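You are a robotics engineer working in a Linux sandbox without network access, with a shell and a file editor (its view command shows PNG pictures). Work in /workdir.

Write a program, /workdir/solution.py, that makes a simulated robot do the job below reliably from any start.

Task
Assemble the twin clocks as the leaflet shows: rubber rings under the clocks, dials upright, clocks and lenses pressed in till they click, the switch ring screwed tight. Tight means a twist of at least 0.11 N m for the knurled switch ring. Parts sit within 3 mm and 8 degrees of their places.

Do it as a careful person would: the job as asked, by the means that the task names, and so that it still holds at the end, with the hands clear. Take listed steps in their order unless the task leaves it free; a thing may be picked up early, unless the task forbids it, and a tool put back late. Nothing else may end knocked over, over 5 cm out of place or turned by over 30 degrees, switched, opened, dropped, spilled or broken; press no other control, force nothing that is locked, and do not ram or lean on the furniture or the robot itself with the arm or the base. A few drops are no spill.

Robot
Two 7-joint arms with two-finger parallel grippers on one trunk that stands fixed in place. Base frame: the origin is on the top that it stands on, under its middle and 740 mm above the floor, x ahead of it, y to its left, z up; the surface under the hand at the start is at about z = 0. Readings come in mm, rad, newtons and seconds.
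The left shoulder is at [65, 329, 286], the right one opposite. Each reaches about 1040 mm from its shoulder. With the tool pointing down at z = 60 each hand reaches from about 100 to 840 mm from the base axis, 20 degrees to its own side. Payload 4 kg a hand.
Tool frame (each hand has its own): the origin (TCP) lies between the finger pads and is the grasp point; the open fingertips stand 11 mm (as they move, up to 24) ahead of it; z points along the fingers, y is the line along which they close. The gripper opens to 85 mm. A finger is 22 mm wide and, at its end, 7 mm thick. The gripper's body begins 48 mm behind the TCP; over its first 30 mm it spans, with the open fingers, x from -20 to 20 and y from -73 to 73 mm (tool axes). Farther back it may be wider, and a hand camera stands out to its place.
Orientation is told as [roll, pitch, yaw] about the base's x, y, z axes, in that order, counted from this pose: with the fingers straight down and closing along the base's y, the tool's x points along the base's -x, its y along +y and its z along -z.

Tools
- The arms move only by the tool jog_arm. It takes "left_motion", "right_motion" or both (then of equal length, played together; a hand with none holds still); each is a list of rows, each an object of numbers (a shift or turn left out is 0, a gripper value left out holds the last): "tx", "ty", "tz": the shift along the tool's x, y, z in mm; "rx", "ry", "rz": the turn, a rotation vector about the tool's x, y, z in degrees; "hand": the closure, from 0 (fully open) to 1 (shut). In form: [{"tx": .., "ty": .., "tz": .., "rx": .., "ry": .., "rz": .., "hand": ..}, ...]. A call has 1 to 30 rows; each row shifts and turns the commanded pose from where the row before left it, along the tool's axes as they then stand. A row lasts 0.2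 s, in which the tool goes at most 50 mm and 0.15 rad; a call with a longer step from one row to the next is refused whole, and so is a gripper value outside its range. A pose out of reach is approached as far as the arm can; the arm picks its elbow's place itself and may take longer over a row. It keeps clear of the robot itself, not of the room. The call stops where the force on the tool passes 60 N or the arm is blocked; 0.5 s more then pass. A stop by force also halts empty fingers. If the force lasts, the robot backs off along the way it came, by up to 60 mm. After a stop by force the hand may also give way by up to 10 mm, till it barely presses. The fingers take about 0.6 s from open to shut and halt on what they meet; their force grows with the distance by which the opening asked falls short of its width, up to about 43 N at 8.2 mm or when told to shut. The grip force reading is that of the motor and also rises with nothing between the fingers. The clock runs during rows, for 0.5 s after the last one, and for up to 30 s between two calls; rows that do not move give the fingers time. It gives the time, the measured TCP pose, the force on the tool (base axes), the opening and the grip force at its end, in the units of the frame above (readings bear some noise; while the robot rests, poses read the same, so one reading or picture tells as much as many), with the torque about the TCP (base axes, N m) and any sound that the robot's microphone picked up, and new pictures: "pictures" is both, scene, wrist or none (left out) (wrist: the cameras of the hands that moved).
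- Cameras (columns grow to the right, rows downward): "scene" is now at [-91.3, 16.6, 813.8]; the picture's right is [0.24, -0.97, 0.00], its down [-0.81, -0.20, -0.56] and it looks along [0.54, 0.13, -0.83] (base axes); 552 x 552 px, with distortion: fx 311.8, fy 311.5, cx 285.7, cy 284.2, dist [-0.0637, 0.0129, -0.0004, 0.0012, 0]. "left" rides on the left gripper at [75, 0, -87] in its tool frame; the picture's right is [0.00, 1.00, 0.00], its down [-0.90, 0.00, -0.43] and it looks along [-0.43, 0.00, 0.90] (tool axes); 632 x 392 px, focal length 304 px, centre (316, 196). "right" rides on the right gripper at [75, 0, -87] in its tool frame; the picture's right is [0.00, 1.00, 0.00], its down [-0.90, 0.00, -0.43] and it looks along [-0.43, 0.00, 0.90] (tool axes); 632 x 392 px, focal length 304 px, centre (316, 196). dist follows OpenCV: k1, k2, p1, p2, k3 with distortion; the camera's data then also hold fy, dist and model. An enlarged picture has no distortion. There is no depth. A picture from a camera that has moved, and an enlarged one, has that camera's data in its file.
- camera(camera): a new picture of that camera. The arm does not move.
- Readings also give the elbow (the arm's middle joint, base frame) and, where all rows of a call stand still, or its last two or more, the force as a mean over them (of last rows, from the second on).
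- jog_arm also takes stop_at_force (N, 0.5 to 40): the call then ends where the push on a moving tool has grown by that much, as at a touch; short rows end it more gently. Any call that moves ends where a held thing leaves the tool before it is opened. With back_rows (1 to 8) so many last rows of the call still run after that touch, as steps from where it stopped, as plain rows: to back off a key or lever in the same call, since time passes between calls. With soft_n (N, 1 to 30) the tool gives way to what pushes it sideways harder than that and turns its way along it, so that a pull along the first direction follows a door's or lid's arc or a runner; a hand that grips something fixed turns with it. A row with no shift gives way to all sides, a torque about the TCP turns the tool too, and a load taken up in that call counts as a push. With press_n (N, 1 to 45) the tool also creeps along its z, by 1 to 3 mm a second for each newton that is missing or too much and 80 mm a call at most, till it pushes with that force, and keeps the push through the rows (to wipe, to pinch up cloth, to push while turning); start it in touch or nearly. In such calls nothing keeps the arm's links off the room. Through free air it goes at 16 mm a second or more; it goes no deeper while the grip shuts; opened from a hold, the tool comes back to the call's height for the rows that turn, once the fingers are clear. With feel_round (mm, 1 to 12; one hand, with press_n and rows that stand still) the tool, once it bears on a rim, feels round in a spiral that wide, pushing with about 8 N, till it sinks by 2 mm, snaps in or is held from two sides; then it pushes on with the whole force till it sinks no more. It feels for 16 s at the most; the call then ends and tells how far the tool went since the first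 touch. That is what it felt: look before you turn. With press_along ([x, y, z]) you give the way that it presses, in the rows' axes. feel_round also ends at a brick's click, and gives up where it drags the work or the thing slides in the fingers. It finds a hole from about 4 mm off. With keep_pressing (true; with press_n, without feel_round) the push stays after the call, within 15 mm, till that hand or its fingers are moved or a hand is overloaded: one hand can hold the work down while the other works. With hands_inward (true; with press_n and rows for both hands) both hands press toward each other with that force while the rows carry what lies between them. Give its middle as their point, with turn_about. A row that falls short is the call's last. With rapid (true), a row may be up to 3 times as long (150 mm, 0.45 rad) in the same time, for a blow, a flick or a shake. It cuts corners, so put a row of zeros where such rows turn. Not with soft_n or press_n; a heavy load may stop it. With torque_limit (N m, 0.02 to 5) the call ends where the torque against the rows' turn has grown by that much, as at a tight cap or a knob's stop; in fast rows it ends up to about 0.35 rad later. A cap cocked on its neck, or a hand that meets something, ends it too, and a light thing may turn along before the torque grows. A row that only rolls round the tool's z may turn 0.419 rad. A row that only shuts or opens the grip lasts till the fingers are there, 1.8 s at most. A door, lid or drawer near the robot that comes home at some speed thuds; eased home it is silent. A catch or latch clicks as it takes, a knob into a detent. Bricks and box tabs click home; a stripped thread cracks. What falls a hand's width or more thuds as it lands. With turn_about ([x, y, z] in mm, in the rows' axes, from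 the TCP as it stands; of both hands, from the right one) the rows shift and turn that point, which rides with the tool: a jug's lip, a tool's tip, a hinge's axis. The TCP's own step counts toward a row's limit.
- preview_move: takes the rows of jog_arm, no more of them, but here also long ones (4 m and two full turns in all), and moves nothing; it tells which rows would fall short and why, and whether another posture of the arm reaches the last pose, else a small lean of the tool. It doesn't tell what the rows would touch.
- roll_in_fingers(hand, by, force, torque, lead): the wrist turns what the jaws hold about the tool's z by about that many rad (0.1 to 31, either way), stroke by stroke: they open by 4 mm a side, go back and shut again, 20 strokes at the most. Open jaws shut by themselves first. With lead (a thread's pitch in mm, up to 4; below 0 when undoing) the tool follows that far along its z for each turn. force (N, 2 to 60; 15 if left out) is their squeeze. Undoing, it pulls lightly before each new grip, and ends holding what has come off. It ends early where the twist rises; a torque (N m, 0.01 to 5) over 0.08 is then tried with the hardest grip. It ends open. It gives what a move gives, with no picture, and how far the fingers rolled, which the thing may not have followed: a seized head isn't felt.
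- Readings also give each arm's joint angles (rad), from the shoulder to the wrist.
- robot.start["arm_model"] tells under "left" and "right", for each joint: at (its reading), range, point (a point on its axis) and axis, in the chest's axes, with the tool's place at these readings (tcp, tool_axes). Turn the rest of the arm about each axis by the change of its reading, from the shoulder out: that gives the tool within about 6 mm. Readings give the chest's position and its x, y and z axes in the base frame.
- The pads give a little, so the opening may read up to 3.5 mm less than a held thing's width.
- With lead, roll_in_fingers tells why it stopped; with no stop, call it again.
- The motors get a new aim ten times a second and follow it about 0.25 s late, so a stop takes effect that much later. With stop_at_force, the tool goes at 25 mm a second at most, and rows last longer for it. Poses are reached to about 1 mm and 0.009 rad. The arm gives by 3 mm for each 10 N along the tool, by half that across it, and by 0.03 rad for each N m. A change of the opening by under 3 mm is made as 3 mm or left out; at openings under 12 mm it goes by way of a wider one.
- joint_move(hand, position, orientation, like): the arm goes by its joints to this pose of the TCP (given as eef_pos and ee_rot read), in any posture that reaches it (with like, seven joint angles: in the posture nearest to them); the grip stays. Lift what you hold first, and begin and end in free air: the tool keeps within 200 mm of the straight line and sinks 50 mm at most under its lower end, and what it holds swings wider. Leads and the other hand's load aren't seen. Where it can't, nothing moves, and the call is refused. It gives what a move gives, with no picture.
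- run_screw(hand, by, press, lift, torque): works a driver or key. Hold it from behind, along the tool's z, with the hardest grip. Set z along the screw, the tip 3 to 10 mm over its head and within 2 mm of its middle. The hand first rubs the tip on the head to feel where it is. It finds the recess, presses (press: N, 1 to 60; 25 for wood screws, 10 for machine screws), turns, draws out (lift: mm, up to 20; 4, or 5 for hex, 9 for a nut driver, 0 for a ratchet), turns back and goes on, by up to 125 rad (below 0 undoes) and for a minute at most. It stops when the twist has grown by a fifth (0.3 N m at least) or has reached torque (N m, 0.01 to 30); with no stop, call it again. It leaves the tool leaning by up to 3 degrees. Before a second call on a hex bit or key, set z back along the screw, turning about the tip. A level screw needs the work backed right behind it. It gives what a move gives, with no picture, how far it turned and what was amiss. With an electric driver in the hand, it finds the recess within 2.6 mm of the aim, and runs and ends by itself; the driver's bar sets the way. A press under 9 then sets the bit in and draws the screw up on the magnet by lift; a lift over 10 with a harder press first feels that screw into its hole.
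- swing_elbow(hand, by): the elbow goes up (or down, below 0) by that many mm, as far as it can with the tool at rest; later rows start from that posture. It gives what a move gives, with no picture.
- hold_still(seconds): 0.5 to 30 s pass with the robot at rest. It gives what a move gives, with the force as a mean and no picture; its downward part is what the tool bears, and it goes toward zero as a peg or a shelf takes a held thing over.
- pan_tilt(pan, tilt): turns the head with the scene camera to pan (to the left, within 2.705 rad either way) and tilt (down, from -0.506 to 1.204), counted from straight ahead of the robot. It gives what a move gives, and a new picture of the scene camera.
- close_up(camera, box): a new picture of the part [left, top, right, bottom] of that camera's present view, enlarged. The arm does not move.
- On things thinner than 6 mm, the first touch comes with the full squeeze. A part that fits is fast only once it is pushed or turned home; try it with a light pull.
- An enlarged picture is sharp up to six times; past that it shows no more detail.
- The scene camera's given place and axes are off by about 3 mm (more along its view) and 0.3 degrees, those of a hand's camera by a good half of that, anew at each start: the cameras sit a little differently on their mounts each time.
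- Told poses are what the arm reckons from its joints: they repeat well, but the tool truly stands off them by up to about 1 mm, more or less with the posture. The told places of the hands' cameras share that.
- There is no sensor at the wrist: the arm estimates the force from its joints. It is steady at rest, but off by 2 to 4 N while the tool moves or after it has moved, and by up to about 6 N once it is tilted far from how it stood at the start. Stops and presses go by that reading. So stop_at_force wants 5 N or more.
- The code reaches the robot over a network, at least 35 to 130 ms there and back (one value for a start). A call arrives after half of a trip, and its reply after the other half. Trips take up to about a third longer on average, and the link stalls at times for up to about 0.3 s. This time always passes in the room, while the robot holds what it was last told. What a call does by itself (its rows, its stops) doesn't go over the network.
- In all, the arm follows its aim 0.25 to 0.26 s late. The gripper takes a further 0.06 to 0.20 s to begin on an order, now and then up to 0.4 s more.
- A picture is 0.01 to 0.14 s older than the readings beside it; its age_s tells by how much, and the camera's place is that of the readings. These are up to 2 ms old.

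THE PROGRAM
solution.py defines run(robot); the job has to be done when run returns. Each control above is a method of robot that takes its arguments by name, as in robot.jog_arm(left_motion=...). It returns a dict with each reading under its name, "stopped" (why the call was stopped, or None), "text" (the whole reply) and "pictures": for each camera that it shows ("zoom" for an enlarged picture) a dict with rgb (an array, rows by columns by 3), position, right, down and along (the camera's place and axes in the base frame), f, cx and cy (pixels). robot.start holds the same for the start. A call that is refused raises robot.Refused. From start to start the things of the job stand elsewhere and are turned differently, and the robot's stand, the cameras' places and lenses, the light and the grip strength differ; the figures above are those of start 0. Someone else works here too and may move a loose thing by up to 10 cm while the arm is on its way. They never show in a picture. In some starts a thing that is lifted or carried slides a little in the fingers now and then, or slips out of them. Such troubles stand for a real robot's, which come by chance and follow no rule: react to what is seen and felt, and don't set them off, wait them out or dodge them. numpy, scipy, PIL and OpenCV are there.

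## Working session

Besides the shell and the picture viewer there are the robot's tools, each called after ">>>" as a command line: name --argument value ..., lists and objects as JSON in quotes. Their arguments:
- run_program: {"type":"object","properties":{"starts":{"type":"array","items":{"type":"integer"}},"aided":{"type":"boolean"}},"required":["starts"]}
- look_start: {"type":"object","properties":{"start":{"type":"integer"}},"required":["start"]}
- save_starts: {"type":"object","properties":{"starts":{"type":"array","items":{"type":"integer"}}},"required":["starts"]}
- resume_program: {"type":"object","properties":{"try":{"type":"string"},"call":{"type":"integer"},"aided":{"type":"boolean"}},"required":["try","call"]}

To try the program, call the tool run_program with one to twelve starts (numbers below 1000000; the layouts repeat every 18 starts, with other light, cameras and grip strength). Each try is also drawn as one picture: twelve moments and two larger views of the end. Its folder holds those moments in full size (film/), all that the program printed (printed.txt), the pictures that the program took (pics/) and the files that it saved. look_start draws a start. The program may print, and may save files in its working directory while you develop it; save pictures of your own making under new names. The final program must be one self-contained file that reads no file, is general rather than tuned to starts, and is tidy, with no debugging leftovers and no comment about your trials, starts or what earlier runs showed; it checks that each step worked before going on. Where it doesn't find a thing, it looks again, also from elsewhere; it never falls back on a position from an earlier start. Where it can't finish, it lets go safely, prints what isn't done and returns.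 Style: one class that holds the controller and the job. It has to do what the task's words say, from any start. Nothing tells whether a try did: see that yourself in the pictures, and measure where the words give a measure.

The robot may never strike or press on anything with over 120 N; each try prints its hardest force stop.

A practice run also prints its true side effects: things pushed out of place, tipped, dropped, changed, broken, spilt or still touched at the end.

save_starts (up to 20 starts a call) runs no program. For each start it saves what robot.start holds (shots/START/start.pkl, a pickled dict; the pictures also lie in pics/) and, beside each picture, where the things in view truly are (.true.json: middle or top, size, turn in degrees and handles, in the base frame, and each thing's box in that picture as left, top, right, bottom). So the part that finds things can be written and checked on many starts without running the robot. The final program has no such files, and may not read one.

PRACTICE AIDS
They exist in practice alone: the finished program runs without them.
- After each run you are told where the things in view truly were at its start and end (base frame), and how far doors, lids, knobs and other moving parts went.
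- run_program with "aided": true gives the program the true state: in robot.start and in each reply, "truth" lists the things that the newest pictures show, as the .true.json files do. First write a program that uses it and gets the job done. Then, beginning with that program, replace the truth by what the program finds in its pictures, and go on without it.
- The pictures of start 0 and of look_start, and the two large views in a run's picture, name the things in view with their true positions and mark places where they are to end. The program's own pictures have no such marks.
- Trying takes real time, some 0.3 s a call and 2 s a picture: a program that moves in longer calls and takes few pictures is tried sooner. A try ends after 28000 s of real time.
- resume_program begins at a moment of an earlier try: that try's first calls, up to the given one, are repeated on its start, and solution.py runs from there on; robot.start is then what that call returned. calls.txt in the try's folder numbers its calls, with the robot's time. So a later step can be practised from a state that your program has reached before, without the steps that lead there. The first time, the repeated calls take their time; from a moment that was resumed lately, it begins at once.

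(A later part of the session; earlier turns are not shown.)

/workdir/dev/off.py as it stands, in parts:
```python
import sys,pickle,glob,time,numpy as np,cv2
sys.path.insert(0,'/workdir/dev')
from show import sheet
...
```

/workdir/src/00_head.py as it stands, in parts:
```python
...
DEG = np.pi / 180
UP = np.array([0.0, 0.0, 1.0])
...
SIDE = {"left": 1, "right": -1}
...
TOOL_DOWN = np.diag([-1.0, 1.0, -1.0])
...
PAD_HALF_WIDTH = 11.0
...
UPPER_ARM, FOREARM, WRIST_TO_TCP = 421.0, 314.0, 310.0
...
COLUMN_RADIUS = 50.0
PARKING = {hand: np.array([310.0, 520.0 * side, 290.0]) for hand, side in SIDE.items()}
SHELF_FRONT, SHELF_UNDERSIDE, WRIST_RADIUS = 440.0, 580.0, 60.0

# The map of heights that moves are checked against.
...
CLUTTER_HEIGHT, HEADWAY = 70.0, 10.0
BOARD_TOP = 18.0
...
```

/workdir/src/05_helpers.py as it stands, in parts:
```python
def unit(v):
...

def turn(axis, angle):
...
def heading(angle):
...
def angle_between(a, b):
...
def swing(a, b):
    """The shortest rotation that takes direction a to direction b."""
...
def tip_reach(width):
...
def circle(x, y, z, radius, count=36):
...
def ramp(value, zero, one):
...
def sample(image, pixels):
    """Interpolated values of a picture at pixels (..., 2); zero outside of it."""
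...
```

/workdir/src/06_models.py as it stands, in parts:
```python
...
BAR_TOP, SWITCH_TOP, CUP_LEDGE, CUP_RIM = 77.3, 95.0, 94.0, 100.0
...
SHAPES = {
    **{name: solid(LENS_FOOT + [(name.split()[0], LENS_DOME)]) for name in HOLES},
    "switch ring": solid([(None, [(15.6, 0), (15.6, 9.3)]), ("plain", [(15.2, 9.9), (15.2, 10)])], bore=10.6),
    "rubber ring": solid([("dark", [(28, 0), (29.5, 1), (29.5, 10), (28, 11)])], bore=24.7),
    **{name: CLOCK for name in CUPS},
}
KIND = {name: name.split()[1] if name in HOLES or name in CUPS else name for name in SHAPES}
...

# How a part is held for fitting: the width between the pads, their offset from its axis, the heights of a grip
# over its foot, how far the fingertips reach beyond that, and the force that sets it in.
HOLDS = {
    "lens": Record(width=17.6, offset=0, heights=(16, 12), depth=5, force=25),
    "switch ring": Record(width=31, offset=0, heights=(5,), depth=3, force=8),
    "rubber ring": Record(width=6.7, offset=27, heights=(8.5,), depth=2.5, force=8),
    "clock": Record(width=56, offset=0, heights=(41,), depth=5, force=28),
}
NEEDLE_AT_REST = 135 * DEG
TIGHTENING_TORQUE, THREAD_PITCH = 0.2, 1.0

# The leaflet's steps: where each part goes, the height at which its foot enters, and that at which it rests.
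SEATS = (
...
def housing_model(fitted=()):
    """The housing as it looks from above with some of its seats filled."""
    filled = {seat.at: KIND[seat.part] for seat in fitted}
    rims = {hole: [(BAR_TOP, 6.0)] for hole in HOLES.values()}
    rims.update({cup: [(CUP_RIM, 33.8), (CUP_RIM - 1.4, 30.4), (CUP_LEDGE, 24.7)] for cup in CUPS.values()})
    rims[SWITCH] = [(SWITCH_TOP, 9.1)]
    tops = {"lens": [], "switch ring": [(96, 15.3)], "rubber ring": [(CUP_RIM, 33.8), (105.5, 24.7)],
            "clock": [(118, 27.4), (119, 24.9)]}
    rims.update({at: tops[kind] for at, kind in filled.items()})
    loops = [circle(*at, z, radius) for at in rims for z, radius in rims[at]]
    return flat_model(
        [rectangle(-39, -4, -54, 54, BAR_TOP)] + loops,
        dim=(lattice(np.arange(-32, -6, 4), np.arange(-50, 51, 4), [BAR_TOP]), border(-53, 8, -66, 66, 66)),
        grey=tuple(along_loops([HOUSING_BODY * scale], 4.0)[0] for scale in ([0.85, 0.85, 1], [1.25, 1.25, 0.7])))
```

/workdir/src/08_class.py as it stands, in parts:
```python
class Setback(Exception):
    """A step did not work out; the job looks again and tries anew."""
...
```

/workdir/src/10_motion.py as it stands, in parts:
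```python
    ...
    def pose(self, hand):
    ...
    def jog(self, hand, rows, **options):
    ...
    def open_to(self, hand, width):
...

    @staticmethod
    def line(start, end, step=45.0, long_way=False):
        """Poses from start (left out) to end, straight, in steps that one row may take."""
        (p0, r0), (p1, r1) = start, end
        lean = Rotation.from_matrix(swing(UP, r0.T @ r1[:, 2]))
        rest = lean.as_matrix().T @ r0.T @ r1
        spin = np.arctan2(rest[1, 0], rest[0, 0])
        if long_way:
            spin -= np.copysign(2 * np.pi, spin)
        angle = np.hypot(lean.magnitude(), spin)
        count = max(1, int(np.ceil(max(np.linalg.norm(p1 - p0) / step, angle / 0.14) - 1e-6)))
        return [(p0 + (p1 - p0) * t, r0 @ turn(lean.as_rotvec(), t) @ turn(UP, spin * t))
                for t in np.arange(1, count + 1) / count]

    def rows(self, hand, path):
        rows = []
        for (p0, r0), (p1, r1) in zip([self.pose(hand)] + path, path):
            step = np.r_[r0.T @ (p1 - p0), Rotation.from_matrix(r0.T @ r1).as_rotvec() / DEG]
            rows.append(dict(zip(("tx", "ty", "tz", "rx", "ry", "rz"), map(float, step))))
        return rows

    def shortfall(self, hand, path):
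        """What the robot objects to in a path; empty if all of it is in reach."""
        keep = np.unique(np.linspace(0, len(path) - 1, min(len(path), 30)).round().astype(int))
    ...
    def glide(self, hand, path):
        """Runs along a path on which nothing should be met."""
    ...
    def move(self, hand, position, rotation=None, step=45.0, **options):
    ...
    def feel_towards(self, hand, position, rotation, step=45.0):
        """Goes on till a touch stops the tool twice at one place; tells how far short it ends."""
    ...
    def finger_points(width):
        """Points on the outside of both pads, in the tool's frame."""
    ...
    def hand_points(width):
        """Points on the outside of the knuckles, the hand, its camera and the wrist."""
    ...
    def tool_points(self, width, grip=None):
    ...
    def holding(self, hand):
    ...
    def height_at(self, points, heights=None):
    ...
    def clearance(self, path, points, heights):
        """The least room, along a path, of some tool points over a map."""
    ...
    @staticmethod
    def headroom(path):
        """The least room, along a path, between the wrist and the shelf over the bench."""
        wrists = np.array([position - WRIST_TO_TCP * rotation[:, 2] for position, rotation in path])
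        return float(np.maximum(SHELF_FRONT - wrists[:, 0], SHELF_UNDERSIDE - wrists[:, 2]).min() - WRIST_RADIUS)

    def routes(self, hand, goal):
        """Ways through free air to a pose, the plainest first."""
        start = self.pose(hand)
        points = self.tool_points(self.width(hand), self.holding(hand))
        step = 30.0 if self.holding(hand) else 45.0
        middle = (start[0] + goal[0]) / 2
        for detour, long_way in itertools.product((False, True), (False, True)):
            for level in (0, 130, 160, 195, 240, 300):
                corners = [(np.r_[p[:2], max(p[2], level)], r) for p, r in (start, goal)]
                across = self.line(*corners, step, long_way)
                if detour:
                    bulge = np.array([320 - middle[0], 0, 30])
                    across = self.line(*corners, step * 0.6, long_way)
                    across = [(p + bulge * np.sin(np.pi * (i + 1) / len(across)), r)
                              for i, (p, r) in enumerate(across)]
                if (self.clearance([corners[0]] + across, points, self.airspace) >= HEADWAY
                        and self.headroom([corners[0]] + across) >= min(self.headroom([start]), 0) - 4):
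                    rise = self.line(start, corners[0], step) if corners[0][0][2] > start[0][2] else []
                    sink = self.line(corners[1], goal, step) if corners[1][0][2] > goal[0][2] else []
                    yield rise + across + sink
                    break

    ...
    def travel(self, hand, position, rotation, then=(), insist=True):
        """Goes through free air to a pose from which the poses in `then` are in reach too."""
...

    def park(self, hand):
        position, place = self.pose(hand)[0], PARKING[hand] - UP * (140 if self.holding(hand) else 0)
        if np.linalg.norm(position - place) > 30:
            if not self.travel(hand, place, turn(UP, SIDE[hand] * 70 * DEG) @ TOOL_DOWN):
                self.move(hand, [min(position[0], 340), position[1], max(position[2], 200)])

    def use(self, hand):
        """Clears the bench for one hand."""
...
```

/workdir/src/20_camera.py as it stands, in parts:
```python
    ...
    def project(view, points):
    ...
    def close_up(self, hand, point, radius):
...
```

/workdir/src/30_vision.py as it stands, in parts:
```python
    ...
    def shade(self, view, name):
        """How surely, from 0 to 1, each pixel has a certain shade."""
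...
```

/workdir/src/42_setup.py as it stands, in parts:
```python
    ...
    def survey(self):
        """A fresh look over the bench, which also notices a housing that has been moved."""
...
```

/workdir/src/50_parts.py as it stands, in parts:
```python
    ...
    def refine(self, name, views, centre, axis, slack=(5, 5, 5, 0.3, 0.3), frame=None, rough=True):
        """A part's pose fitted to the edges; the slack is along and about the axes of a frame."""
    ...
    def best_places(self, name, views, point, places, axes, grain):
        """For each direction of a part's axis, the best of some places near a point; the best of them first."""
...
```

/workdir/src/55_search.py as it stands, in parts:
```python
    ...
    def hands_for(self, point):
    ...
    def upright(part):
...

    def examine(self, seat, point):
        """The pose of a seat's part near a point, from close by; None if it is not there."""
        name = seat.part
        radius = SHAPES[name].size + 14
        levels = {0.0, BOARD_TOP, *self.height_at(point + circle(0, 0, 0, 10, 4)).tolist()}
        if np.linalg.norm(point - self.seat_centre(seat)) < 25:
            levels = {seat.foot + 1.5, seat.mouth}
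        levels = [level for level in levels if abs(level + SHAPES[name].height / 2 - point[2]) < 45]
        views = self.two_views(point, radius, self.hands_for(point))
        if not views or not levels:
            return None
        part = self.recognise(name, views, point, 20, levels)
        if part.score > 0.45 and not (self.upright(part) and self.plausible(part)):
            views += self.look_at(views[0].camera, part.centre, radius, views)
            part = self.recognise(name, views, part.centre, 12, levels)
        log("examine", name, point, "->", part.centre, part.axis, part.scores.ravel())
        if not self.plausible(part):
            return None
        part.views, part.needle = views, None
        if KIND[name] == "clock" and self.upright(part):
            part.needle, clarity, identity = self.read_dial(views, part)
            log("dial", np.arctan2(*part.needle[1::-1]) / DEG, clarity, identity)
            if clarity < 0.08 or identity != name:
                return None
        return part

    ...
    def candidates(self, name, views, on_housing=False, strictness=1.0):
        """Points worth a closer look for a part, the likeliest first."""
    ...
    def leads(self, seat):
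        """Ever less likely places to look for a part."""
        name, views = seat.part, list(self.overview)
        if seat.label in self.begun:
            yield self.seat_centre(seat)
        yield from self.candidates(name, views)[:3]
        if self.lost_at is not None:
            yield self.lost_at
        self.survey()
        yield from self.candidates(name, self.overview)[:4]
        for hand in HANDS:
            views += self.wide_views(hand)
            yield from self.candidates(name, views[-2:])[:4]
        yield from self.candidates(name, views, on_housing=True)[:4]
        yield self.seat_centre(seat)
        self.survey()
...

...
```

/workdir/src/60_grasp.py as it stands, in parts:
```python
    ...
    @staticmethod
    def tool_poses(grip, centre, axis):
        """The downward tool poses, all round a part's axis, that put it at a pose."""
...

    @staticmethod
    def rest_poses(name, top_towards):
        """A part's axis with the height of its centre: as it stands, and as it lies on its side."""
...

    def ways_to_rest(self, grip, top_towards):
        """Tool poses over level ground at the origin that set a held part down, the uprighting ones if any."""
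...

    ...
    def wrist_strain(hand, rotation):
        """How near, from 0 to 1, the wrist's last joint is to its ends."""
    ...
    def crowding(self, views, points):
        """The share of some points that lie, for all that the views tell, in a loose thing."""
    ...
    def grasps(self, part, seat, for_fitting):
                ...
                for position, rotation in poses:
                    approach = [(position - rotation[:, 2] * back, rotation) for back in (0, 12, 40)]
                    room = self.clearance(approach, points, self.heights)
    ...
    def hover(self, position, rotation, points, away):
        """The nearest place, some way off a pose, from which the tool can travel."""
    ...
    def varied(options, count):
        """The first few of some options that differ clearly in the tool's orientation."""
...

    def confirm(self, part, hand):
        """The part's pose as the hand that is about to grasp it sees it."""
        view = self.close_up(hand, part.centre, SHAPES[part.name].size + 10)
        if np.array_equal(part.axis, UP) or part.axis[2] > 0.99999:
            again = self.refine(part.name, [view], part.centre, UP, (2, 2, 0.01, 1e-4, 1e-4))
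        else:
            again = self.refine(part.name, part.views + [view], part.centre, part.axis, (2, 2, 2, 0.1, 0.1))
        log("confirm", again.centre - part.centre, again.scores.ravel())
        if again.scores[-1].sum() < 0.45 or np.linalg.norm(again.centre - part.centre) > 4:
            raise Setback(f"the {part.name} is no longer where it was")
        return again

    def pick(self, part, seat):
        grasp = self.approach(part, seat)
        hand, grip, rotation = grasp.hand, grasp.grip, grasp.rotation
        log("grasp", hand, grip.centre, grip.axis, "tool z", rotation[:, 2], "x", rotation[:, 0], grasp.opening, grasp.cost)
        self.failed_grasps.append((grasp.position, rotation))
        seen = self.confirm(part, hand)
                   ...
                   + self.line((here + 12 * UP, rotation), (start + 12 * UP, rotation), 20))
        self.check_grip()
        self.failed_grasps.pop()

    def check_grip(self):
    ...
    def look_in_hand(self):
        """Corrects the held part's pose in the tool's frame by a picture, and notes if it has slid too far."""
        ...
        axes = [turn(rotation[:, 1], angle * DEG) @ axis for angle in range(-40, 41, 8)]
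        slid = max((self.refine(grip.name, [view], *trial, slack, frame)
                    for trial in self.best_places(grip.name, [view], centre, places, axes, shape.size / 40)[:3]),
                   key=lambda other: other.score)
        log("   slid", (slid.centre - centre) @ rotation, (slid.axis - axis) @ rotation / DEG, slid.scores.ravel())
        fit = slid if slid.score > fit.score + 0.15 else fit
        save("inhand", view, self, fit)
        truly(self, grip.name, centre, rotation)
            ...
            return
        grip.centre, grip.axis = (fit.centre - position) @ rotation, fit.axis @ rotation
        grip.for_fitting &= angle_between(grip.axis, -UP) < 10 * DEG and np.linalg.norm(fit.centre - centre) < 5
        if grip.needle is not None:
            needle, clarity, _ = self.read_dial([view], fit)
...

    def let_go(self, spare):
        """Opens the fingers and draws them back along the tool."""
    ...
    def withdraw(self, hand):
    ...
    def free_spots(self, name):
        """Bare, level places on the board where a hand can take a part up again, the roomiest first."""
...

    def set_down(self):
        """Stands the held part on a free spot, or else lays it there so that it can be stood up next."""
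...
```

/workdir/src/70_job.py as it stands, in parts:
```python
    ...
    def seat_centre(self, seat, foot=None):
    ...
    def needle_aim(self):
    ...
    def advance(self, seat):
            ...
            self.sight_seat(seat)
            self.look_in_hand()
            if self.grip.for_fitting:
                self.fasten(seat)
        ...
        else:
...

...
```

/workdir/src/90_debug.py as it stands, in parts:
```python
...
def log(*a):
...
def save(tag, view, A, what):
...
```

```bash
cd /workdir && grep -v objection runs/019_start2/log.txt | sed -n 7,75p | cut -c1-200; grep -v objection runs/019_start0/log.txt | sed -n '/----- blue lens 111/,/----- blue lens 221/p' | cut -c1-200
```

```text
examine green lens [186.84 220.53  15.  ] -> [194.29 220.38   9.42] [-0.99 -0.16 -0.04] [0.64 0.49 0.63 0.29 0.62 0.46]
grasps True 0 []
grasps False 16 ['r2.5', 'r3.1', 'r5.2', 'r5.2']
grasp right [-2.17  0.   24.19] [-0.71  0.   -0.71] tool z [ 0.72  0.12 -0.68] x [0.67 0.11 0.73] 34.6 2.55
confirm [0.11 0.02 0.13] [0.64 0.51 0.61 0.29 0.61 0.46 0.51 0.44]
down [-2.95  0.96  2.11]
Setback: the fingers met something on their way to the green lens
----- green lens 75.2
   no route right [ 310. -520.  290.] [ 0.  0. -1.] [-0.34  0.94  0.  ] from [ 87.  201.4 113.8]
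survey [ 0.04 -0.06 -0.  ] 0.54
spot housing [318.58  51.35   0.  ] 1.51
examine green lens [186.84 220.53  15.  ] -> [194.39 220.35   8.73] [-0.99 -0.17 -0.04] [0.61 0.44 0.61 0.44 0.64 0.46]
grasps True 0 []
grasps False 14 ['r4.2', 'r4.6', 'r5.2', 'r5.4']
grasp right [-2.17  0.   24.19] [-0.71  0.   -0.71] tool z [ 0.72  0.12 -0.68] x [0.67 0.11 0.73] 34.6 4.15
confirm [0.04 0.01 0.08] [0.61 0.44 0.61 0.44 0.65 0.46 0.38 0.42]
down [-3.69  0.14  2.65]
Setback: the fingers met something on their way to the green lens
----- green lens 117.1
   no route right [ 310. -520.  290.] [ 0.  0. -1.] [-0.34  0.94  0.  ] from [ 88.5 200.8 112.8]
survey [ 0.09 -0.07 -0.  ] 0.56
examine green lens [187.54 215.98  15.  ] -> [194.45 220.43   9.59] [-0.99 -0.16 -0.04] [0.62 0.45 0.6  0.43 0.63 0.5 ]
grasps True 0 []
grasps False 16 ['r4.5', 'r4.6', 'r4.9', 'r5.0']
grasp right [ 4.    0.   21.36] [-1.  0. -0.] tool z [ 0.04  0.01 -1.  ] x [0.99 0.16 0.04] 34.6 4.54
confirm [ 0.16 -0.06 -0.31] [0.63 0.46 0.58 0.44 0.63 0.5  0.62 0.44]
closed 17.6 42.9 [-0.7, -1.0, 0.4]
width 17.6
width 17.6
in hand [-0.55 -0.22 -0.19] [-0.    0.04 -0.3 ] [0.57 0.37]
   slid [-5.56 -0.03  6.67] [-0.   -0.   -0.11] [0.44 0.39]
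   TRUE [-0.11  0.09 -0.13] tilt 90 yaw 99.0
set down at [320.82 241.35  18.  ] tool z [-0.01 -0.01 -1.  ] axis [-0.87 -0.5   0.  ]
width 17.6
landed [-0.14  0.22  0.14]
----- green lens 164.8
survey [ 0.02 -0.03 -0.  ] 0.91
examine green lens [310.31 238.64  33.  ] -> [319.79 241.11  27.36] [-0.86 -0.5  -0.08] [0.55 0.41 0.6  0.3  0.61 0.4 ]
grasps True 0 []
grasps False 30 ['r2.1', 'r4.6', 'r4.9', 'r5.3']
   no route right [199.01 171.71 147.88] [ 0.66  0.38 -0.65] [0.56 0.32 0.76] from [406.3 215.8 108.7]
grasp right [ 4.    0.   21.36] [-1.  0. -0.] tool z [ 0.07  0.04 -1.  ] x [0.86 0.5  0.08] 34.6 4.58
confirm [-0.1   0.15 -0.08] [0.61 0.41 0.56 0.3  0.62 0.4  0.54 0.37]
closed 18.0 43.3 [-0.9, -0.3, 1.8]
width 18.0
width 18.0
in hand [-0.31 -0.41 -0.13] [-0.    0.05 -0.16] [0.59 0.4 ]
   slid [-5.61 -0.1   6.74] [-0.    0.01 -0.19] [0.44 0.41]
   TRUE [ 0.64 -0.2  -0.12] tilt 93 yaw 122.0
set down at [ 351.3  -103.61   18.  ] tool z [-0.  0. -1.] axis [-0.87  0.5   0.  ]
width 18.0
landed [ 0.13 -0.32  0.13]
----- green lens 213.0
survey [-0.   -0.01 -0.  ] 0.91
examine green lens [ 340.82 -102.19   33.  ] -> [ 349.82 -103.94   27.46] [-0.86  0.51 -0.09] [0.65 0.39 0.61 0.37 0.58 0.31]
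grasps True 0 []
grasps False 30 ['r4.5', 'r4.6', 'r4.6', 'r4.6']
grasp right [-4.    0.   21.36] [ 1.  0. -0.] tool z [ 0.08 -0.04 -1.  ] x [-0.86  0.51 -0.09] 34.6 4.52
confirm [0.05 0.   0.  ] [0.64 0.39 0.62 0.38 0.56 0.31 0.67 0.37]
closed 17.6 42.5 [-1.0, -0.8, 1.9]
width 17.6
width 17.6
in hand [-1.04  0.31 -0.38] [ 0.   -0.   -0.08] [0.49 0.33]
   slid [ 0.19  0.14 -2.01] [ 0.    0.   -0.09] [0.41 0.31]
   TRUE [-0.69 -0.37 -0.78] tilt 94 yaw 61.0
set down at [ 336.4  -178.63   18.  ] tool z [-0.  0. -1.] axis [-0.5   0.87 -0.  ]
width 17.6
landed [ 0.25  0.02 -0.32]
----- green lens 249.7
----- blue lens 111.0
survey [ 0.94  0.12 -0.  ] 0.86
survey [ 1.07  0.11 -0.  ] 0.85
examine blue lens [147.42 378.24  11.  ] -> [149.54 379.86  12.85] [ 0.   -0.01 -1.  ] [ 0.83 -0.03  0.8   0.16  0.46  0.02]
grasps True 0 []
grasps False 10 ['r6.1', 'r6.6', 'r6.8', 'r7.3']
grasp right [-5.    0.   21.36] [0.5  0.   0.87] tool z [-0.32  0.38 -0.87] x [ 0.55 -0.67 -0.49] 34.6 6.11
confirm [ 0.04  0.08 -0.36] [ 0.85 -0.02  0.81  0.16  0.42  0.02  0.21  0.2 ]
Setback: the blue lens is no longer where it was
----- blue lens 149.7
survey [ 1.08  0.06 -0.  ] 0.86
survey [ 1.06  0.12 -0.  ] 0.86
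examine blue lens [147.23 379.98  11.  ] -> [149.36 379.58  12.82] [ 0.01 -0.01 -1.  ] [ 0.6  -0.07  0.79  0.15  0.7   0.12]
grasps True 0 []
grasps False 10 ['r7.4', 'r7.6', 'l7.7', 'l7.7']
grasp right [-5.    0.   21.36] [0.5  0.   0.87] tool z [-0.48  0.13 -0.87] x [ 0.84 -0.23 -0.49] 34.6 7.44
confirm [-0.03  0.14  0.05] [ 0.58 -0.06  0.75  0.15  0.72  0.12  0.26 -0.08]
Setback: the blue lens is no longer where it was
----- blue lens 187.0
survey [ 1.07  0.13 -0.  ] 0.86
survey [ 1.06  0.11 -0.  ] 0.86
examine blue lens [147.52 379.48  11.  ] -> [149.18 380.06  10.91] [ 0.   -0.01 -1.  ] [ 0.8  -0.08  0.77  0.07  0.7   0.03]
grasps True 0 []
grasps False 0 []
Setback: the blue lens lies where no hand can grasp it
----- blue lens 221.8
```

```bash
cd /workdir && cat dev/ov.py; ls runs/019_start2/*.pkl | tail -14; ls runs/019_start6/*.pkl | tail -5; grep -E "sight seat" runs/019_start*/log.txt | cut -c1-100 | awk '{print $1,$NF}' | tr '\n' ' ' | sed 's/runs\/019_//g; s/\/log.txt:sight//g'
```

```text
from off import *
run=sys.argv[1]; pats=sys.argv[2].split(','); size=int(sys.argv[3]) if len(sys.argv)>3 else 230
A=ClockAssembler(Fake); ims=[]
for f in sorted(glob.glob(f'/workdir/runs/{run}*/*.pkl')):
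    if not any(p in f.split('/')[-1] for p in pats): continue
    v,w=pickle.load(open(f,'rb')); v=Record(**vars(v)); v.image=(v.image*(0.5+0.5*v.seen[...,None])).astype(np.uint8)
    if isinstance(w,tuple):
        im=dots(v.image,A.project(v,A.placed(w[1],w[0].edges[0])),r=1.5); im=cv2.resize(im,(size,int(size*392/632)),interpolation=cv2.INTER_AREA)
    else: im=overlay(A,v,w,size)
    cv2.putText(im,f.split('/')[-1][:-4],(2,12),0,0.4,(255,255,0)); ims.append(im)
sheet(ims,1400//size,'/workdir/v/a.png',1)
runs/019_start2/028_seat.pkl
runs/019_start2/029_inhand.pkl
runs/019_start2/030_inspect.pkl
runs/019_start2/031_inspect.pkl
runs/019_start2/032_seat.pkl
runs/019_start2/033_seat.pkl
runs/019_start2/034_seat.pkl
runs/019_start2/035_inhand.pkl
runs/019_start2/036_inspect.pkl
runs/019_start2/037_inspect.pkl
runs/019_start2/038_seat.pkl
runs/019_start2/039_inhand.pkl
runs/019_start2/040_inspect.pkl
runs/019_start2/041_inspect.pkl
runs/019_start6/023_inhand.pkl
runs/019_start6/024_inspect.pkl
runs/019_start6/025_inspect.pkl
runs/019_start6/026_seat.pkl
runs/019_start6/027_inhand.pkl
start0 0.97 start0 0.97 start0 0.88 start0 0.84 start0 0.8 start0 0.79 start0 0.91 start2 0.94 start2 0.95 start2 0.96 start2 0.88 start2 0.72 start2 0.88 start2 0.44 start2 0.46 start2 0.56 start2 0.69 start6 0.95 start6 0.89 start6 0.91 start6 0.86 start6 0.88 start6 0.92 start6 0.73 start7 0.96 start7 0.92 start7 0.87 start7 0.86 start7 0.76 start7 0.84 start7 0.88 start7 0.86 
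```

```bash
cd /workdir && sed -i 's/if not any(p in f.split(.\/.)\[-1\] for p in pats)/if not any(p in f for p in pats)/' dev/ov.py && python dev/ov.py 019 2/032_seat,2/034_seat,2/038_seat,6/026_seat,6/027_in,7/030_seat 460; grep -B3 -A3 "sight seat .* 0.4" runs/019_start2/log.txt | grep -v objec | cut -c1-160
```

```text
confirm [ 0.27 -0.19 -0.  ] [0.73 0.51]
closed 55.5 42.5 [-0.3, -0.5, 1.5]
width 55.5
sight seat [ 0.89 -0.51  0.33] 0.44
Setback: the housing is not where it was
recover width 55.5 [415.2  80.6 184.1] []
----- black clock 808.3
survey [0.01 0.1  0.  ] 0.75
sight seat [ 1.21 -0.34  0.91] 0.46
Setback: the housing is not where it was
recover width 55.5 [416.4  79.1 188.3] []
----- black clock 822.4
```

View /workdir/v/a.png

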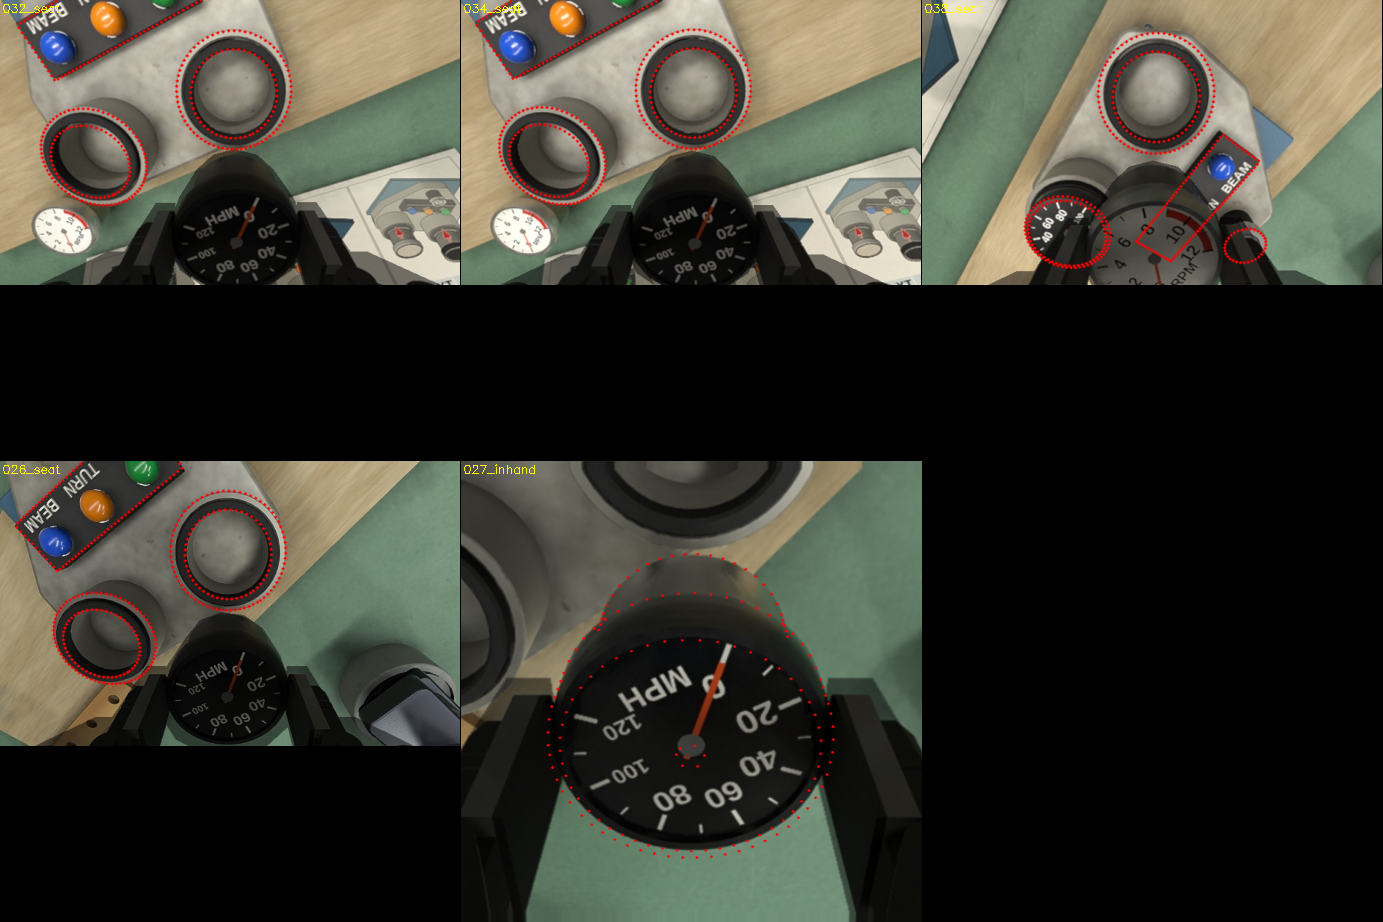

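```bash
cd /workdir && cp -r src src_v19 && python --version && python - <<'E'
import re
def sub(f,a,b,n=1):
    s=open(f).read(); assert s.count(a)>=1,(f,a); assert n==0 or s.count(a)==1,(f,a,s.count(a)); open(f,'w').write(s.replace(a,b))
def method(f,name,new):
    s=open(f).read()
    m=re.search(r'(    @staticmethod\n)?    def '+name+r'\(.*?(?=\n    (?:@staticmethod|def |# ---)|\n\n\ndef |\Z)',s,re.S); assert m,name
    open(f,'w').write(s[:m.start()]+new.strip('\n')+'\n'+s[m.end():])
open('dev/ed.py','w').write('''import re
def sub(f,a,b,n=1):
    f='/workdir/src/'+f
    s=open(f).read(); assert s.count(a)>=1,(f,a); assert n==0 or s.count(a)==1,(f,a,s.count(a)); open(f,'w').write(s.replace(a,b))
def method(f,name,new):
    f='/workdir/src/'+f
    s=open(f).read()
    m=re.search(r'(    @staticmethod\\n)?    def '+name+r'\\(.*?\\n(?=\\n    (?:@staticmethod|def |# ---)|\\n\\ndef |\\n*\\Z)',s,re.S); assert m,name
    new=new.strip('\\n')
    open(f,'w').write(s[:m.start()]+(new+'\\n'+s[m.end():] if new else s[m.end()+1:]))
''')
E
cat > /tmp/e1.py <<'E'
import sys; sys.path.insert(0,'/workdir/dev')
from ed import *
sub('00_head.py','''PARKING = {hand: np.array([310.0, 520.0 * side, 290.0]) for hand, side in SIDE.items()}
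SHELF_FRONT, SHELF_UNDERSIDE, WRIST_RADIUS = 440.0, 580.0, 60.0
''','''PARKING = {hand: np.array([350.0, 560.0 * side, 180.0]) for hand, side in SIDE.items()}
OPEN_LANE = 340.0
SHELF_FRONT, SHELF_UNDERSIDE, WALL_BEHIND_BOARD, WRIST_RADIUS = 440.0, 580.0, 410.0, 60.0
''')
method('10_motion.py','headroom','''
    def headroom(self, path):
        """The least room, along a path, between the wrist and the wall or the shelf on it."""
        wrists = np.array([position - WRIST_TO_TCP * rotation[:, 2] for position, rotation in path])
        room = np.maximum(SHELF_FRONT - wrists[:, 0], SHELF_UNDERSIDE - wrists[:, 2])
        if self.board is not None:
            room = np.minimum(room, WALL_BEHIND_BOARD - (wrists - [*self.board[:2], 0]) @ heading(self.board[2]))
        return float(room.min() - WRIST_RADIUS)
''')
method('10_motion.py','routes','''
    def routes(self, hand, goal):
        """Ways through free air to a pose: straight ones first, then by the open lane with the tool upright."""
        start = self.pose(hand)
        points = self.tool_points(self.width(hand), self.holding(hand))
        step = 30.0 if self.holding(hand) else 45.0
        for detour, long_way in itertools.product((False, True), (False, True)):
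            for level in (0, 130, 160, 195, 240, 300):
                first, last = ((np.r_[p[:2], max(p[2], level)], r) for p, r in (start, goal))
                across = self.line(first, last, step, long_way)
                if detour:
                    lane = [(np.r_[OPEN_LANE, p[1:]], swing(r[:, 2], -UP) @ r) for p, r in (first, last)]
                    across = (self.line(first, lane[0], step) + self.line(*lane, step, long_way)
                              + self.line(lane[1], last, step))
                if (self.clearance(across, points, self.airspace) >= HEADWAY
                        and self.headroom([first] + across) >= min(self.headroom([start]), 0) - 4):
                    rise = self.line(start, first, step) if first[0][2] > start[0][2] else []
                    sink = self.line(last, goal, step) if last[0][2] > goal[0][2] else []
                    yield rise + across + sink
                    break
''')
method('10_motion.py','park','''
    def park(self, hand):
        position = self.pose(hand)[0]
        if np.linalg.norm(position - PARKING[hand]) > 30:
            if not self.travel(hand, PARKING[hand], turn(UP, SIDE[hand] * 70 * DEG) @ TOOL_DOWN):
                self.move(hand, [OPEN_LANE, position[1], max(position[2], 200)])
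''')
sub('06_models.py','''"rubber ring": [(CUP_RIM, 33.8), (105.5, 24.7)],''','''"rubber ring": [(CUP_RIM, 33.8), (102, 29.5)],''')
sub('06_models.py','''# How a part is held for fitting: the width between the pads, their offset from its axis, the heights of a grip
# over its foot, how far the fingertips reach beyond that, and the force that sets it in.
HOLDS = {
    "lens": Record(width=17.6, offset=0, heights=(16, 12), depth=5, force=25),
    "switch ring": Record(width=31, offset=0, heights=(5,), depth=3, force=8),
    "rubber ring": Record(width=6.7, offset=27, heights=(8.5,), depth=2.5, force=8),
    "clock": Record(width=56, offset=0, heights=(41,), depth=5, force=28),
}''','''# How a part is held: the width between the pads, their offset from its axis, the band of heights over its foot
# that they bear on, how high the fingertips are while it is fitted, and the force that sets it in.
HOLDS = {
    "lens": Record(width=17.6, offset=0, band=(10, 19), tips=11, force=25),
    "switch ring": Record(width=31, offset=0, band=(1, 9), tips=2, force=8),
    "rubber ring": Record(width=6.7, offset=27, band=(1, 10), tips=6, force=8),
    "clock": Record(width=56, offset=0, band=(34, 45), tips=36, force=28),
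}''')

method('60_grasp.py','grips','''
    @staticmethod
    def grips(name, for_fitting):
        """Ways to hold a part, each with its centre and its axis in the tool's frame."""
        hold, shape = HOLDS[KIND[name]], SHAPES[name]
        band, offsets = np.linspace(*hold.band, 5), {hold.offset, -hold.offset}
        if for_fitting:
            choices = [0], (0,) if shape.bore else (0, -5, 5), [band.mean() - hold.tips]
        else:
            choices = np.arange(-170, 181, 10) * DEG, (0,) if hold.offset else range(-8, 9, 2), (0, 1.5, 3, 5, 7, 10)
        for tilt, aside, depth, offset in itertools.product(*choices, offsets):
            axis, middle = turn([0, 1, 0], tilt) @ -UP, np.array([aside, offset, tip_reach(hold.width) - depth])
            x, _, z = (middle + np.outer(band - band.mean(), axis)).T
            bite = ramp(np.minimum(tip_reach(hold.width) - z, PAD_HALF_WIDTH - np.abs(x)), 0, 5).mean()
            if for_fitting or bite > 0.35:
                yield Record(name=name, centre=middle + axis * (shape.height / 2 - band.mean()), axis=axis,
                             width=hold.width, for_fitting=for_fitting,
                             cost=abs(aside) / 4 if for_fitting else 2 * (1 - bite))
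        if KIND[name] == "lens" and not for_fitting:
            for end, aside, depth in itertools.product((1, -1), (0, -5, 5), (3, 6)):
                yield Record(name=name, centre=np.array([aside, 0, tip_reach(shape.height) - depth]),
                             axis=np.array([0.0, end, 0.0]), width=shape.height, for_fitting=False, cost=2 - depth / 6)
''')
method('60_grasp.py','tool_poses','''
    @staticmethod
    def tool_poses(grip, centre, axis):
        """The positions and rotations of a downward tool, all round a part's axis, that put it at a pose."""
        across = np.array([1.0, 0, 0]) if abs(grip.axis[1]) > 0.7 else np.array([0, 1.0, 0])
        across = unit(across - grip.axis * (across @ grip.axis))
        in_tool = np.column_stack([np.cross(across, grip.axis), across, grip.axis])
        spins = np.arctan2(axis[1], axis[0]) + np.arange(24)[:, None] * 15 * DEG
        rotations = swing(UP, axis) @ Rotation.from_rotvec(spins * UP).as_matrix() @ in_tool.T
        rotations = rotations[rotations[:, 2, 2] < -np.cos(62 * DEG)]
        return centre - rotations @ grip.centre, rotations
''')
method('60_grasp.py','rest_poses','')
method('60_grasp.py','ways_to_rest','''
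    def ways_to_rest(self, grip, bearings):
        """Tool poses that stand a held part on level ground at the origin; failing that, those that lay it down."""
        shape = SHAPES[grip.name]
        points = np.vstack([self.tool_points(grip.width), self.tool_points(grip.width + 12)])
        sideways = [heading(bearing) * np.sin(tilt * DEG) + UP * np.cos(tilt * DEG)
                    for bearing in bearings for tilt in (70, 90, 110) if not shape.bore]
        ways = []
        for axes, fall, cost in (([UP], 1.5, 0), (sideways, 5, 4)):
            for axis in axes if not ways else ():
                positions, rotations = self.tool_poses(grip, -UP * (shape.corners @ swing(UP, axis)[2]).min(), axis)
                gaps = np.maximum(1.4 - positions[:, 2] - (rotations[:, 2] @ points.T).min(1), 0)
                ways += [Record(axis=axis, position=position + gap * UP, rotation=rotation,
                                cost=cost * (1 + abs(axis[2]) / 3) + 0.6 * gap / fall + 1.5 * (1 + rotation[2, 2]))
                         for position, rotation, gap in zip(positions, rotations, gaps) if gap <= fall]
        return ways
''')
method('60_grasp.py','grasps','''
    def overhang(self, views, points, spot, radius):
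        """The share of some tool points that hang low over a loose thing, other than that at a spot."""
        ground = np.column_stack([points[:, :2], self.height_at(points) + 8])
        low = (points[:, 2] < CLUTTER_HEIGHT) & (ground[:, 2] < BOARD_TOP + 9)
        low &= np.linalg.norm((points - spot)[:, :2], axis=1) > radius + 8
        return self.crowding(views, ground[low]) * low.mean() if low.any() else 0.0

    def clear_grasps(self, part, for_fitting):
        """For each orientation and opening of the tool, the best grasp that keeps clear of what is fixed."""
        best = {}
        for grip in self.grips(part.name, for_fitting):
            positions, rotations = self.tool_poses(grip, part.centre, part.axis)
            resting = None
            for spare in (17, 8) if len(positions) else ():
                points = np.vstack([self.finger_points(grip.width), self.tool_points(grip.width + spare)])
                points = np.vstack([points, points[-150:] * [1.1, 1.1, 1], points[80:160] - 40 * UP])
                world = points @ rotations.transpose(0, 2, 1) + positions[:, None]
                rooms = (world[..., 2] - self.height_at(world)).min(1)
                if resting is None and rooms.max() > 1.2:
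                    resting = min((way.cost for way in self.ways_to_rest(grip, [0])), default=np.inf)
                for position, rotation, room in zip(*(values[rooms > 1.2] for values in (positions, rotations, rooms))):
                    cost = grip.cost + resting + 0.6 * (spare < 17) + 1.5 * (1 + rotation[2, 2]) + 1.5 * ramp(room, 4, 0)
                    key = (spare, grip.centre[1], *rotation.round(2).ravel())
                    if cost < (best[key].cost if key in best else np.inf):
                        best[key] = Record(grip=grip, opening=grip.width + spare, cost=cost, position=position,
                                           rotation=rotation, offset=grip.centre[1])
        return best.values()

    def grasps(self, part, seat, for_fitting):
        """Grasps of a part with either hand, the best first."""
        found, views = [], part.views + self.overview
        for grasp in self.clear_grasps(part, for_fitting):
            position, rotation = grasp.position, grasp.rotation
            if self.headroom([(position - back * rotation[:, 2], rotation) for back in (0, 100)]) < 0:
                continue
            fingers, body = (points(grasp.opening) @ rotation.T + position
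                             for points in (self.finger_points, self.hand_points))
            cost = grasp.cost + 12 * self.crowding(views, fingers)
            cost += 30 * self.overhang(views, body, part.centre, SHAPES[part.name].size)
            cost += sum(1.5 for other, turned in self.failed_grasps if np.linalg.norm(other - position) < 12
                        and np.abs(np.diag(turned.T @ rotation))[1:].min() > 0.93)
            for hand in HANDS:
                ease = self.ease(hand, position, rotation)
                effort = cost + 1.5 * (1 - ease) + self.wrist_strain(hand, rotation)
                effort += 0.3 * (hand != part.views[0].camera) + 0.02 * (3 - np.trace(self.pose(hand)[1].T @ rotation))
                if for_fitting:
                    effort += 4 * (self.ease(hand, self.seat_centre(seat)) < 0.05)
                    if part.needle is not None:
                        effort += 2 * self.wrist_strain(hand, swing(part.needle, self.needle_aim()) @ rotation)
                if ease > 0:
                    found.append(Record(**{**vars(grasp), "hand": hand, "cost": effort}))
        return sorted(found, key=lambda grasp: grasp.cost)
''')
method('60_grasp.py','approach','''
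    def approach(self, options):
        """Brings a hand before the best of some poses that its arm can reach; gives that option, or None."""
        options = list(self.varied(options, 30))
        log("options", len(options), [g.hand[0] + "%.1f" % g.cost for g in options[:4]])
        for insist, batch in ((False, options[:8]), (True, options[:2]), (False, options[8:])):
            for option in sorted(batch, key=lambda option: option.cost + 0.7 * (option.hand != batch[0].hand)):
                hand, position, rotation = option.hand, option.position, option.rotation
                start = self.hover(position - 10 * rotation[:, 2], rotation, self.tool_points(option.opening), -rotation[:, 2])
                self.use(hand)
                if abs(self.width(hand) - option.opening) > 2:
                    self.open_to(hand, option.opening)
                self.failed_grasps.append((position, rotation))
                if self.travel(hand, start, rotation, [(position, rotation)], insist):
                    return option
                self.failed_grasps.pop()
        return None

    def raking_strokes(self, part):
        """Strokes of the shut fingers that draw a part into the open, the best first."""
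        body = SHAPES[part.name].corners @ swing(UP, part.axis).T + part.centre
        floor, top = body[:, 2].min(), body[:, 2].max()
        points = self.tool_points(0) * [1.05, 1.05, 1]
        leans = [np.eye(3)] + [turn(heading(bearing * DEG), lean * DEG) for bearing in range(0, 360, 30) for lean in (18, 35)]
        strokes = []
        for way in map(heading, np.arange(0, 360, 15) * DEG):
            track, aside = np.outer(np.arange(0, RAKE_LENGTH + 1, 10), way), np.cross(UP, way)
            if (self.height_at(body + track[2:, None]) > floor + 3).any():
                continue
            around = part.centre + track[-1] + circle(0, 0, 0, SHAPES[part.name].size + 25)
            cost = (6 * (self.height_at(around) > floor + 3).mean() + 6 * self.crowding(self.overview, around)
                    - min(self.ease(hand, around.mean(0)) for hand in self.hands_for(part.centre)[:1])
                    - abs(way @ part.axis) - way[0] * (part.centre[0] < OPEN_LANE))
            for lean, facing, shift in itertools.product(leans, (aside, -aside), (0, -5, 5)):
                rotation = lean @ turn(UP, np.arctan2(facing[1], facing[0])) @ TOOL_DOWN
                tool = points @ rotation.T
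                position = part.centre + shift * aside - (tool[:80:4].mean(0) @ aside) * aside
                position[2] = floor + 3 - tool[:, 2].min()
                low = (tool + position)[tool[:, 2] + position[2] < top + 2]
                position -= way * ((low @ way).max() - (body @ way).min() + 3)
                room = self.clearance([(position + step, rotation) for step in track], points, self.heights)
                if room > 1.2 and self.headroom([(position + track[-1], rotation)]) > 0:
                    strokes += [Record(hand=hand, position=position, rotation=rotation, opening=0, way=way,
                                       cost=cost + abs(shift) / 10 + 2 * (1 + rotation[2, 2]) - 1.5 * ease
                                       + self.wrist_strain(hand, rotation))
                                for hand in HANDS for ease in [self.ease(hand, position, rotation)] if ease > 0]
        return sorted(strokes, key=lambda stroke: stroke.cost)

    def rake(self, part):
        """Draws a part that no hand can grasp out of its corner."""
        stroke = self.approach(self.raking_strokes(part))
        if not stroke:
            raise Setback(f"the {part.name} lies where no hand can get at it")
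        hand = stroke.hand
        log("rake", hand, stroke.position, stroke.way, stroke.rotation[:, 2])
        if self.feel_towards(hand, stroke.position, stroke.rotation) < 4:
            self.feel_towards(hand, self.pose(hand)[0] + RAKE_LENGTH * stroke.way, stroke.rotation, 4)
            self.move(hand, self.pose(hand)[0] - 8 * stroke.way)
        log("raked", self.pose(hand)[0])
        self.withdraw(hand)
''')
sub('06_models.py','TIGHTENING_TORQUE, THREAD_PITCH = 0.2, 1.0\n','TIGHTENING_TORQUE, THREAD_PITCH = 0.2, 1.0\nRAKE_LENGTH = 60.0\n')
method('60_grasp.py','confirm','''
    def confirm(self, part, hand):
        """The part's pose as the hand that is about to grasp it sees it."""
        shape = SHAPES[part.name]
        view = self.close_up(hand, part.centre, shape.size + 10)
        if part.axis[2] > 0.99999:
            again = self.refine(part.name, [view], part.centre, UP, (2, 2, 0.01, 1e-4, 1e-4))
        else:
            again = self.settled(self.refine(part.name, part.views + [view], part.centre, part.axis, (2, 2, 2, 0.1, 0.1)))
        pixels = self.project(view, 0.9 * shape.corners @ swing(UP, again.axis).T + again.centre)
        bare = sample((1 - self.shade(view, "taken")) * view.seen, pixels).mean()
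        log("confirm", again.centre - part.centre, again.scores[-1], bare)
        save("confirm", view, self, again)
        if (again.scores[-1].sum() < 0.45 and bare > 0.25) or np.linalg.norm(again.centre - part.centre) > 4:
            raise Setback(f"the {part.name} is no longer where it was")
        return again
''')
method('60_grasp.py','pick','''
    def pick(self, part, grasp):
        """From just before a part, grasps it and lifts it."""
        hand, grip, rotation = grasp.hand, grasp.grip, grasp.rotation
        log("grasp", hand, grip.centre, grip.axis, "tool z", rotation[:, 2], "x", rotation[:, 0], grasp.opening, grasp.cost)
        seen = self.confirm(part, hand)
        position = seen.centre - rotation @ grip.centre
        start = position - rotation[:, 2] * ((position - self.pose(hand)[0]) @ rotation[:, 2])
        self.glide(hand, [(start, rotation)])
        if self.feel_towards(hand, position, rotation) > 2.5:
            log("down", self.pose(hand)[0] - position, self.state[hand + "_contact_force"])
            self.move(hand, start)
            raise Setback(f"the fingers met something on their way to the {part.name}")
        self.jog(hand, [{"hand": 1.0}])
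        log("closed", self.width(hand), self.state[hand + "_finger_force"], self.state[hand + "_contact_force"])
        if abs(self.width(hand) - grip.width) > 3.2:
            self.open_to(hand, grasp.opening)
            self.move(hand, start)
            raise Setback(f"the fingers did not close on the {part.name}")
        here, turned = self.pose(hand)
        grip.hand, grip.centre, grip.axis = hand, (seen.centre - here) @ turned, seen.axis @ turned
        grip.centre[1] = grasp.offset
        grip.needle = None if part.needle is None else part.needle @ turned
        self.grip = grip
        if self.feel_towards(hand, here + 12 * UP, rotation, 6) > 6:
            self.move(hand, here)
            self.let_go(10)
            raise Setback(f"the {part.name} does not come up with a light pull")
        self.failed_grasps.pop()
        self.glide(hand, self.line(self.pose(hand), (start + 12 * UP, rotation), 20))
        self.check_grip()
''')
sub('60_grasp.py','''        slid = max((self.refine(grip.name, [view], *trial, slack, frame)
                    for trial in self.best_places(grip.name, [view], centre, places, axes, shape.size / 40)[:3]),
                   key=lambda other: other.score)
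        log("   slid", (slid.centre - centre) @ rotation, (slid.axis - axis) @ rotation / DEG, slid.scores.ravel())
        fit = slid if slid.score > fit.score + 0.15 else fit
''','''        lower = [(centre + slide * rotation[:, 2], axis) for slide in (3, 6, 9)]
        askew = self.best_places(grip.name, [view], centre, places, axes, shape.size / 40)[:3]
        for trials, doubt in ((lower, 0.05), (askew, 0.15)):
            slid = max((self.refine(grip.name, [view], *trial, slack, frame) for trial in trials), key=lambda f: f.score)
            log("   slid", (slid.centre - centre) @ rotation, (slid.axis - axis) @ rotation / DEG, slid.scores.ravel())
            fit = slid if slid.score > fit.score + doubt else fit
''')
sub('60_grasp.py','''        grip.centre, grip.axis = (fit.centre - position) @ rotation, fit.axis @ rotation
        grip.for_fitting &= angle_between(grip.axis, -UP) < 10 * DEG and np.linalg.norm(fit.centre - centre) < 5
''','''        grip.centre, grip.axis = (fit.centre - position) @ rotation, fit.axis @ rotation
        grip.for_fitting &= angle_between(grip.axis, -UP) < 10 * DEG and abs(grip.centre[0]) < 8
''')
method('60_grasp.py','set_down','''
    def resting_options(self):
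        """Tool poses that set the held part on a free spot, the best first."""
        grip, hand = self.grip, self.grip.hand
        points, body = self.tool_points(grip.width + 12), self.hand_points(grip.width + 12)
        here, turned = self.pose(hand)
        ways = sorted(self.ways_to_rest(grip, np.arange(0, 360, 30) * DEG), key=lambda way: way.cost)[:48]
        options = []
        for (merit, spot), way in itertools.product(self.free_spots(grip.name)[:60], ways):
            position, rotation = spot + way.position, way.rotation
            ease = self.ease(hand, position, rotation)
            if way.axis[2] < 1:
                bearing = np.arctan2(way.axis[1], way.axis[0])
                onward = (spot + 20 * UP, turn(UP, bearing) @ turn([0, 1, 0], 45 * DEG) @ TOOL_DOWN)
                ease = min(ease, self.ease(hand, *onward), self.headroom([onward]) / 70 - 1,
                           self.clearance([onward], body, self.airspace - 45))
            if (ease > 0 and self.clearance([(position, rotation)], points, self.heights) > 1.2
                    and self.headroom([(position - 70 * rotation[:, 2], rotation)]) > 0):
                cost = (way.cost - merit - 1.5 * ease + np.linalg.norm(position - here) / 400
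                        + 0.15 * (3 - np.trace(turned.T @ rotation)) + self.wrist_strain(hand, rotation)
                        + 30 * self.overhang(self.overview, body @ rotation.T + position, spot, 0))
                options.append(Record(hand=hand, position=position, rotation=rotation, cost=cost, spot=spot))
        return sorted(options, key=lambda option: option.cost)

    def set_down(self):
        """Stands the held part on a free spot, or else lays it there so that it can be stood up next."""
        grip, hand = self.grip, self.grip.hand
        options = list(self.varied(self.resting_options(), 24))
        for insist, batch in ((False, options), (True, options[:3])):
            for option in batch:
                position, rotation = option.position, option.rotation
                above = self.hover(position, rotation, self.tool_points(grip.width, grip), UP)
                then = [(position, rotation), (position - 70 * rotation[:, 2], rotation)]
                if self.travel(hand, above, rotation, then, insist):
                    log("set down at", option.spot, "tool z", rotation[:, 2], "axis", rotation @ grip.axis)
                    self.look_in_hand()
                    self.glide(hand, self.line((above, rotation), (position + 18 * UP, rotation), 20))
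                    self.feel_towards(hand, position - 0.5 * UP, rotation, 3)
                    log("landed", self.pose(hand)[0] - position)
                    self.let_go(12)
                    self.last_seen = option.spot + UP * SHAPES[grip.name].height / 2
                    return
        raise Setback(f"there is no place in reach to set the {grip.name} down")
''')
sub('60_grasp.py','                    self.look_in_hand()\n','                    self.check_grip()\n')
sub('55_search.py','''    def examine(self, seat, point):''','''    def settled(self, part):
        """Puts a part that lies all but on the ground right onto it."""
        corners = SHAPES[part.name].corners @ swing(UP, part.axis).T + part.centre
        lowest = corners[corners[:, 2].argmin()]
        gap = lowest[2] - self.height_at(lowest)
        if abs(gap) < 2.5 and lowest[2] < 30:
            part.centre = part.centre - gap * UP
        return part

    def examine(self, seat, point):''')
sub('55_search.py','''        part.views, part.needle = views, None
''','''        part = self.settled(part)
        part.views, part.needle = views, None
''')
sub('55_search.py','''        if seat.label in self.begun:
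            yield self.seat_centre(seat)
        yield from self.candidates(name, views)[:3]
        if self.lost_at is not None:
            yield self.lost_at
''','''        last, home = self.last_seen, self.seat_centre(seat)
        if seat.label in self.begun or last is not None and np.linalg.norm((last - home)[:2]) < 35:
            yield home
        likely = self.candidates(name, views)[:3]
        if last is not None:
            likely = sorted(likely, key=lambda point: np.linalg.norm(point - last) > 150) + [last]
        yield from likely
''')
sub('55_search.py','''        yield self.seat_centre(seat)
        self.survey()''','''        yield home
        self.survey()''')
for f in ('08_class.py','70_job.py'): sub(f,'lost_at','last_seen',0)
E
python /tmp/e1.py && sh build.sh
```

```text
Python 3.13.15
```

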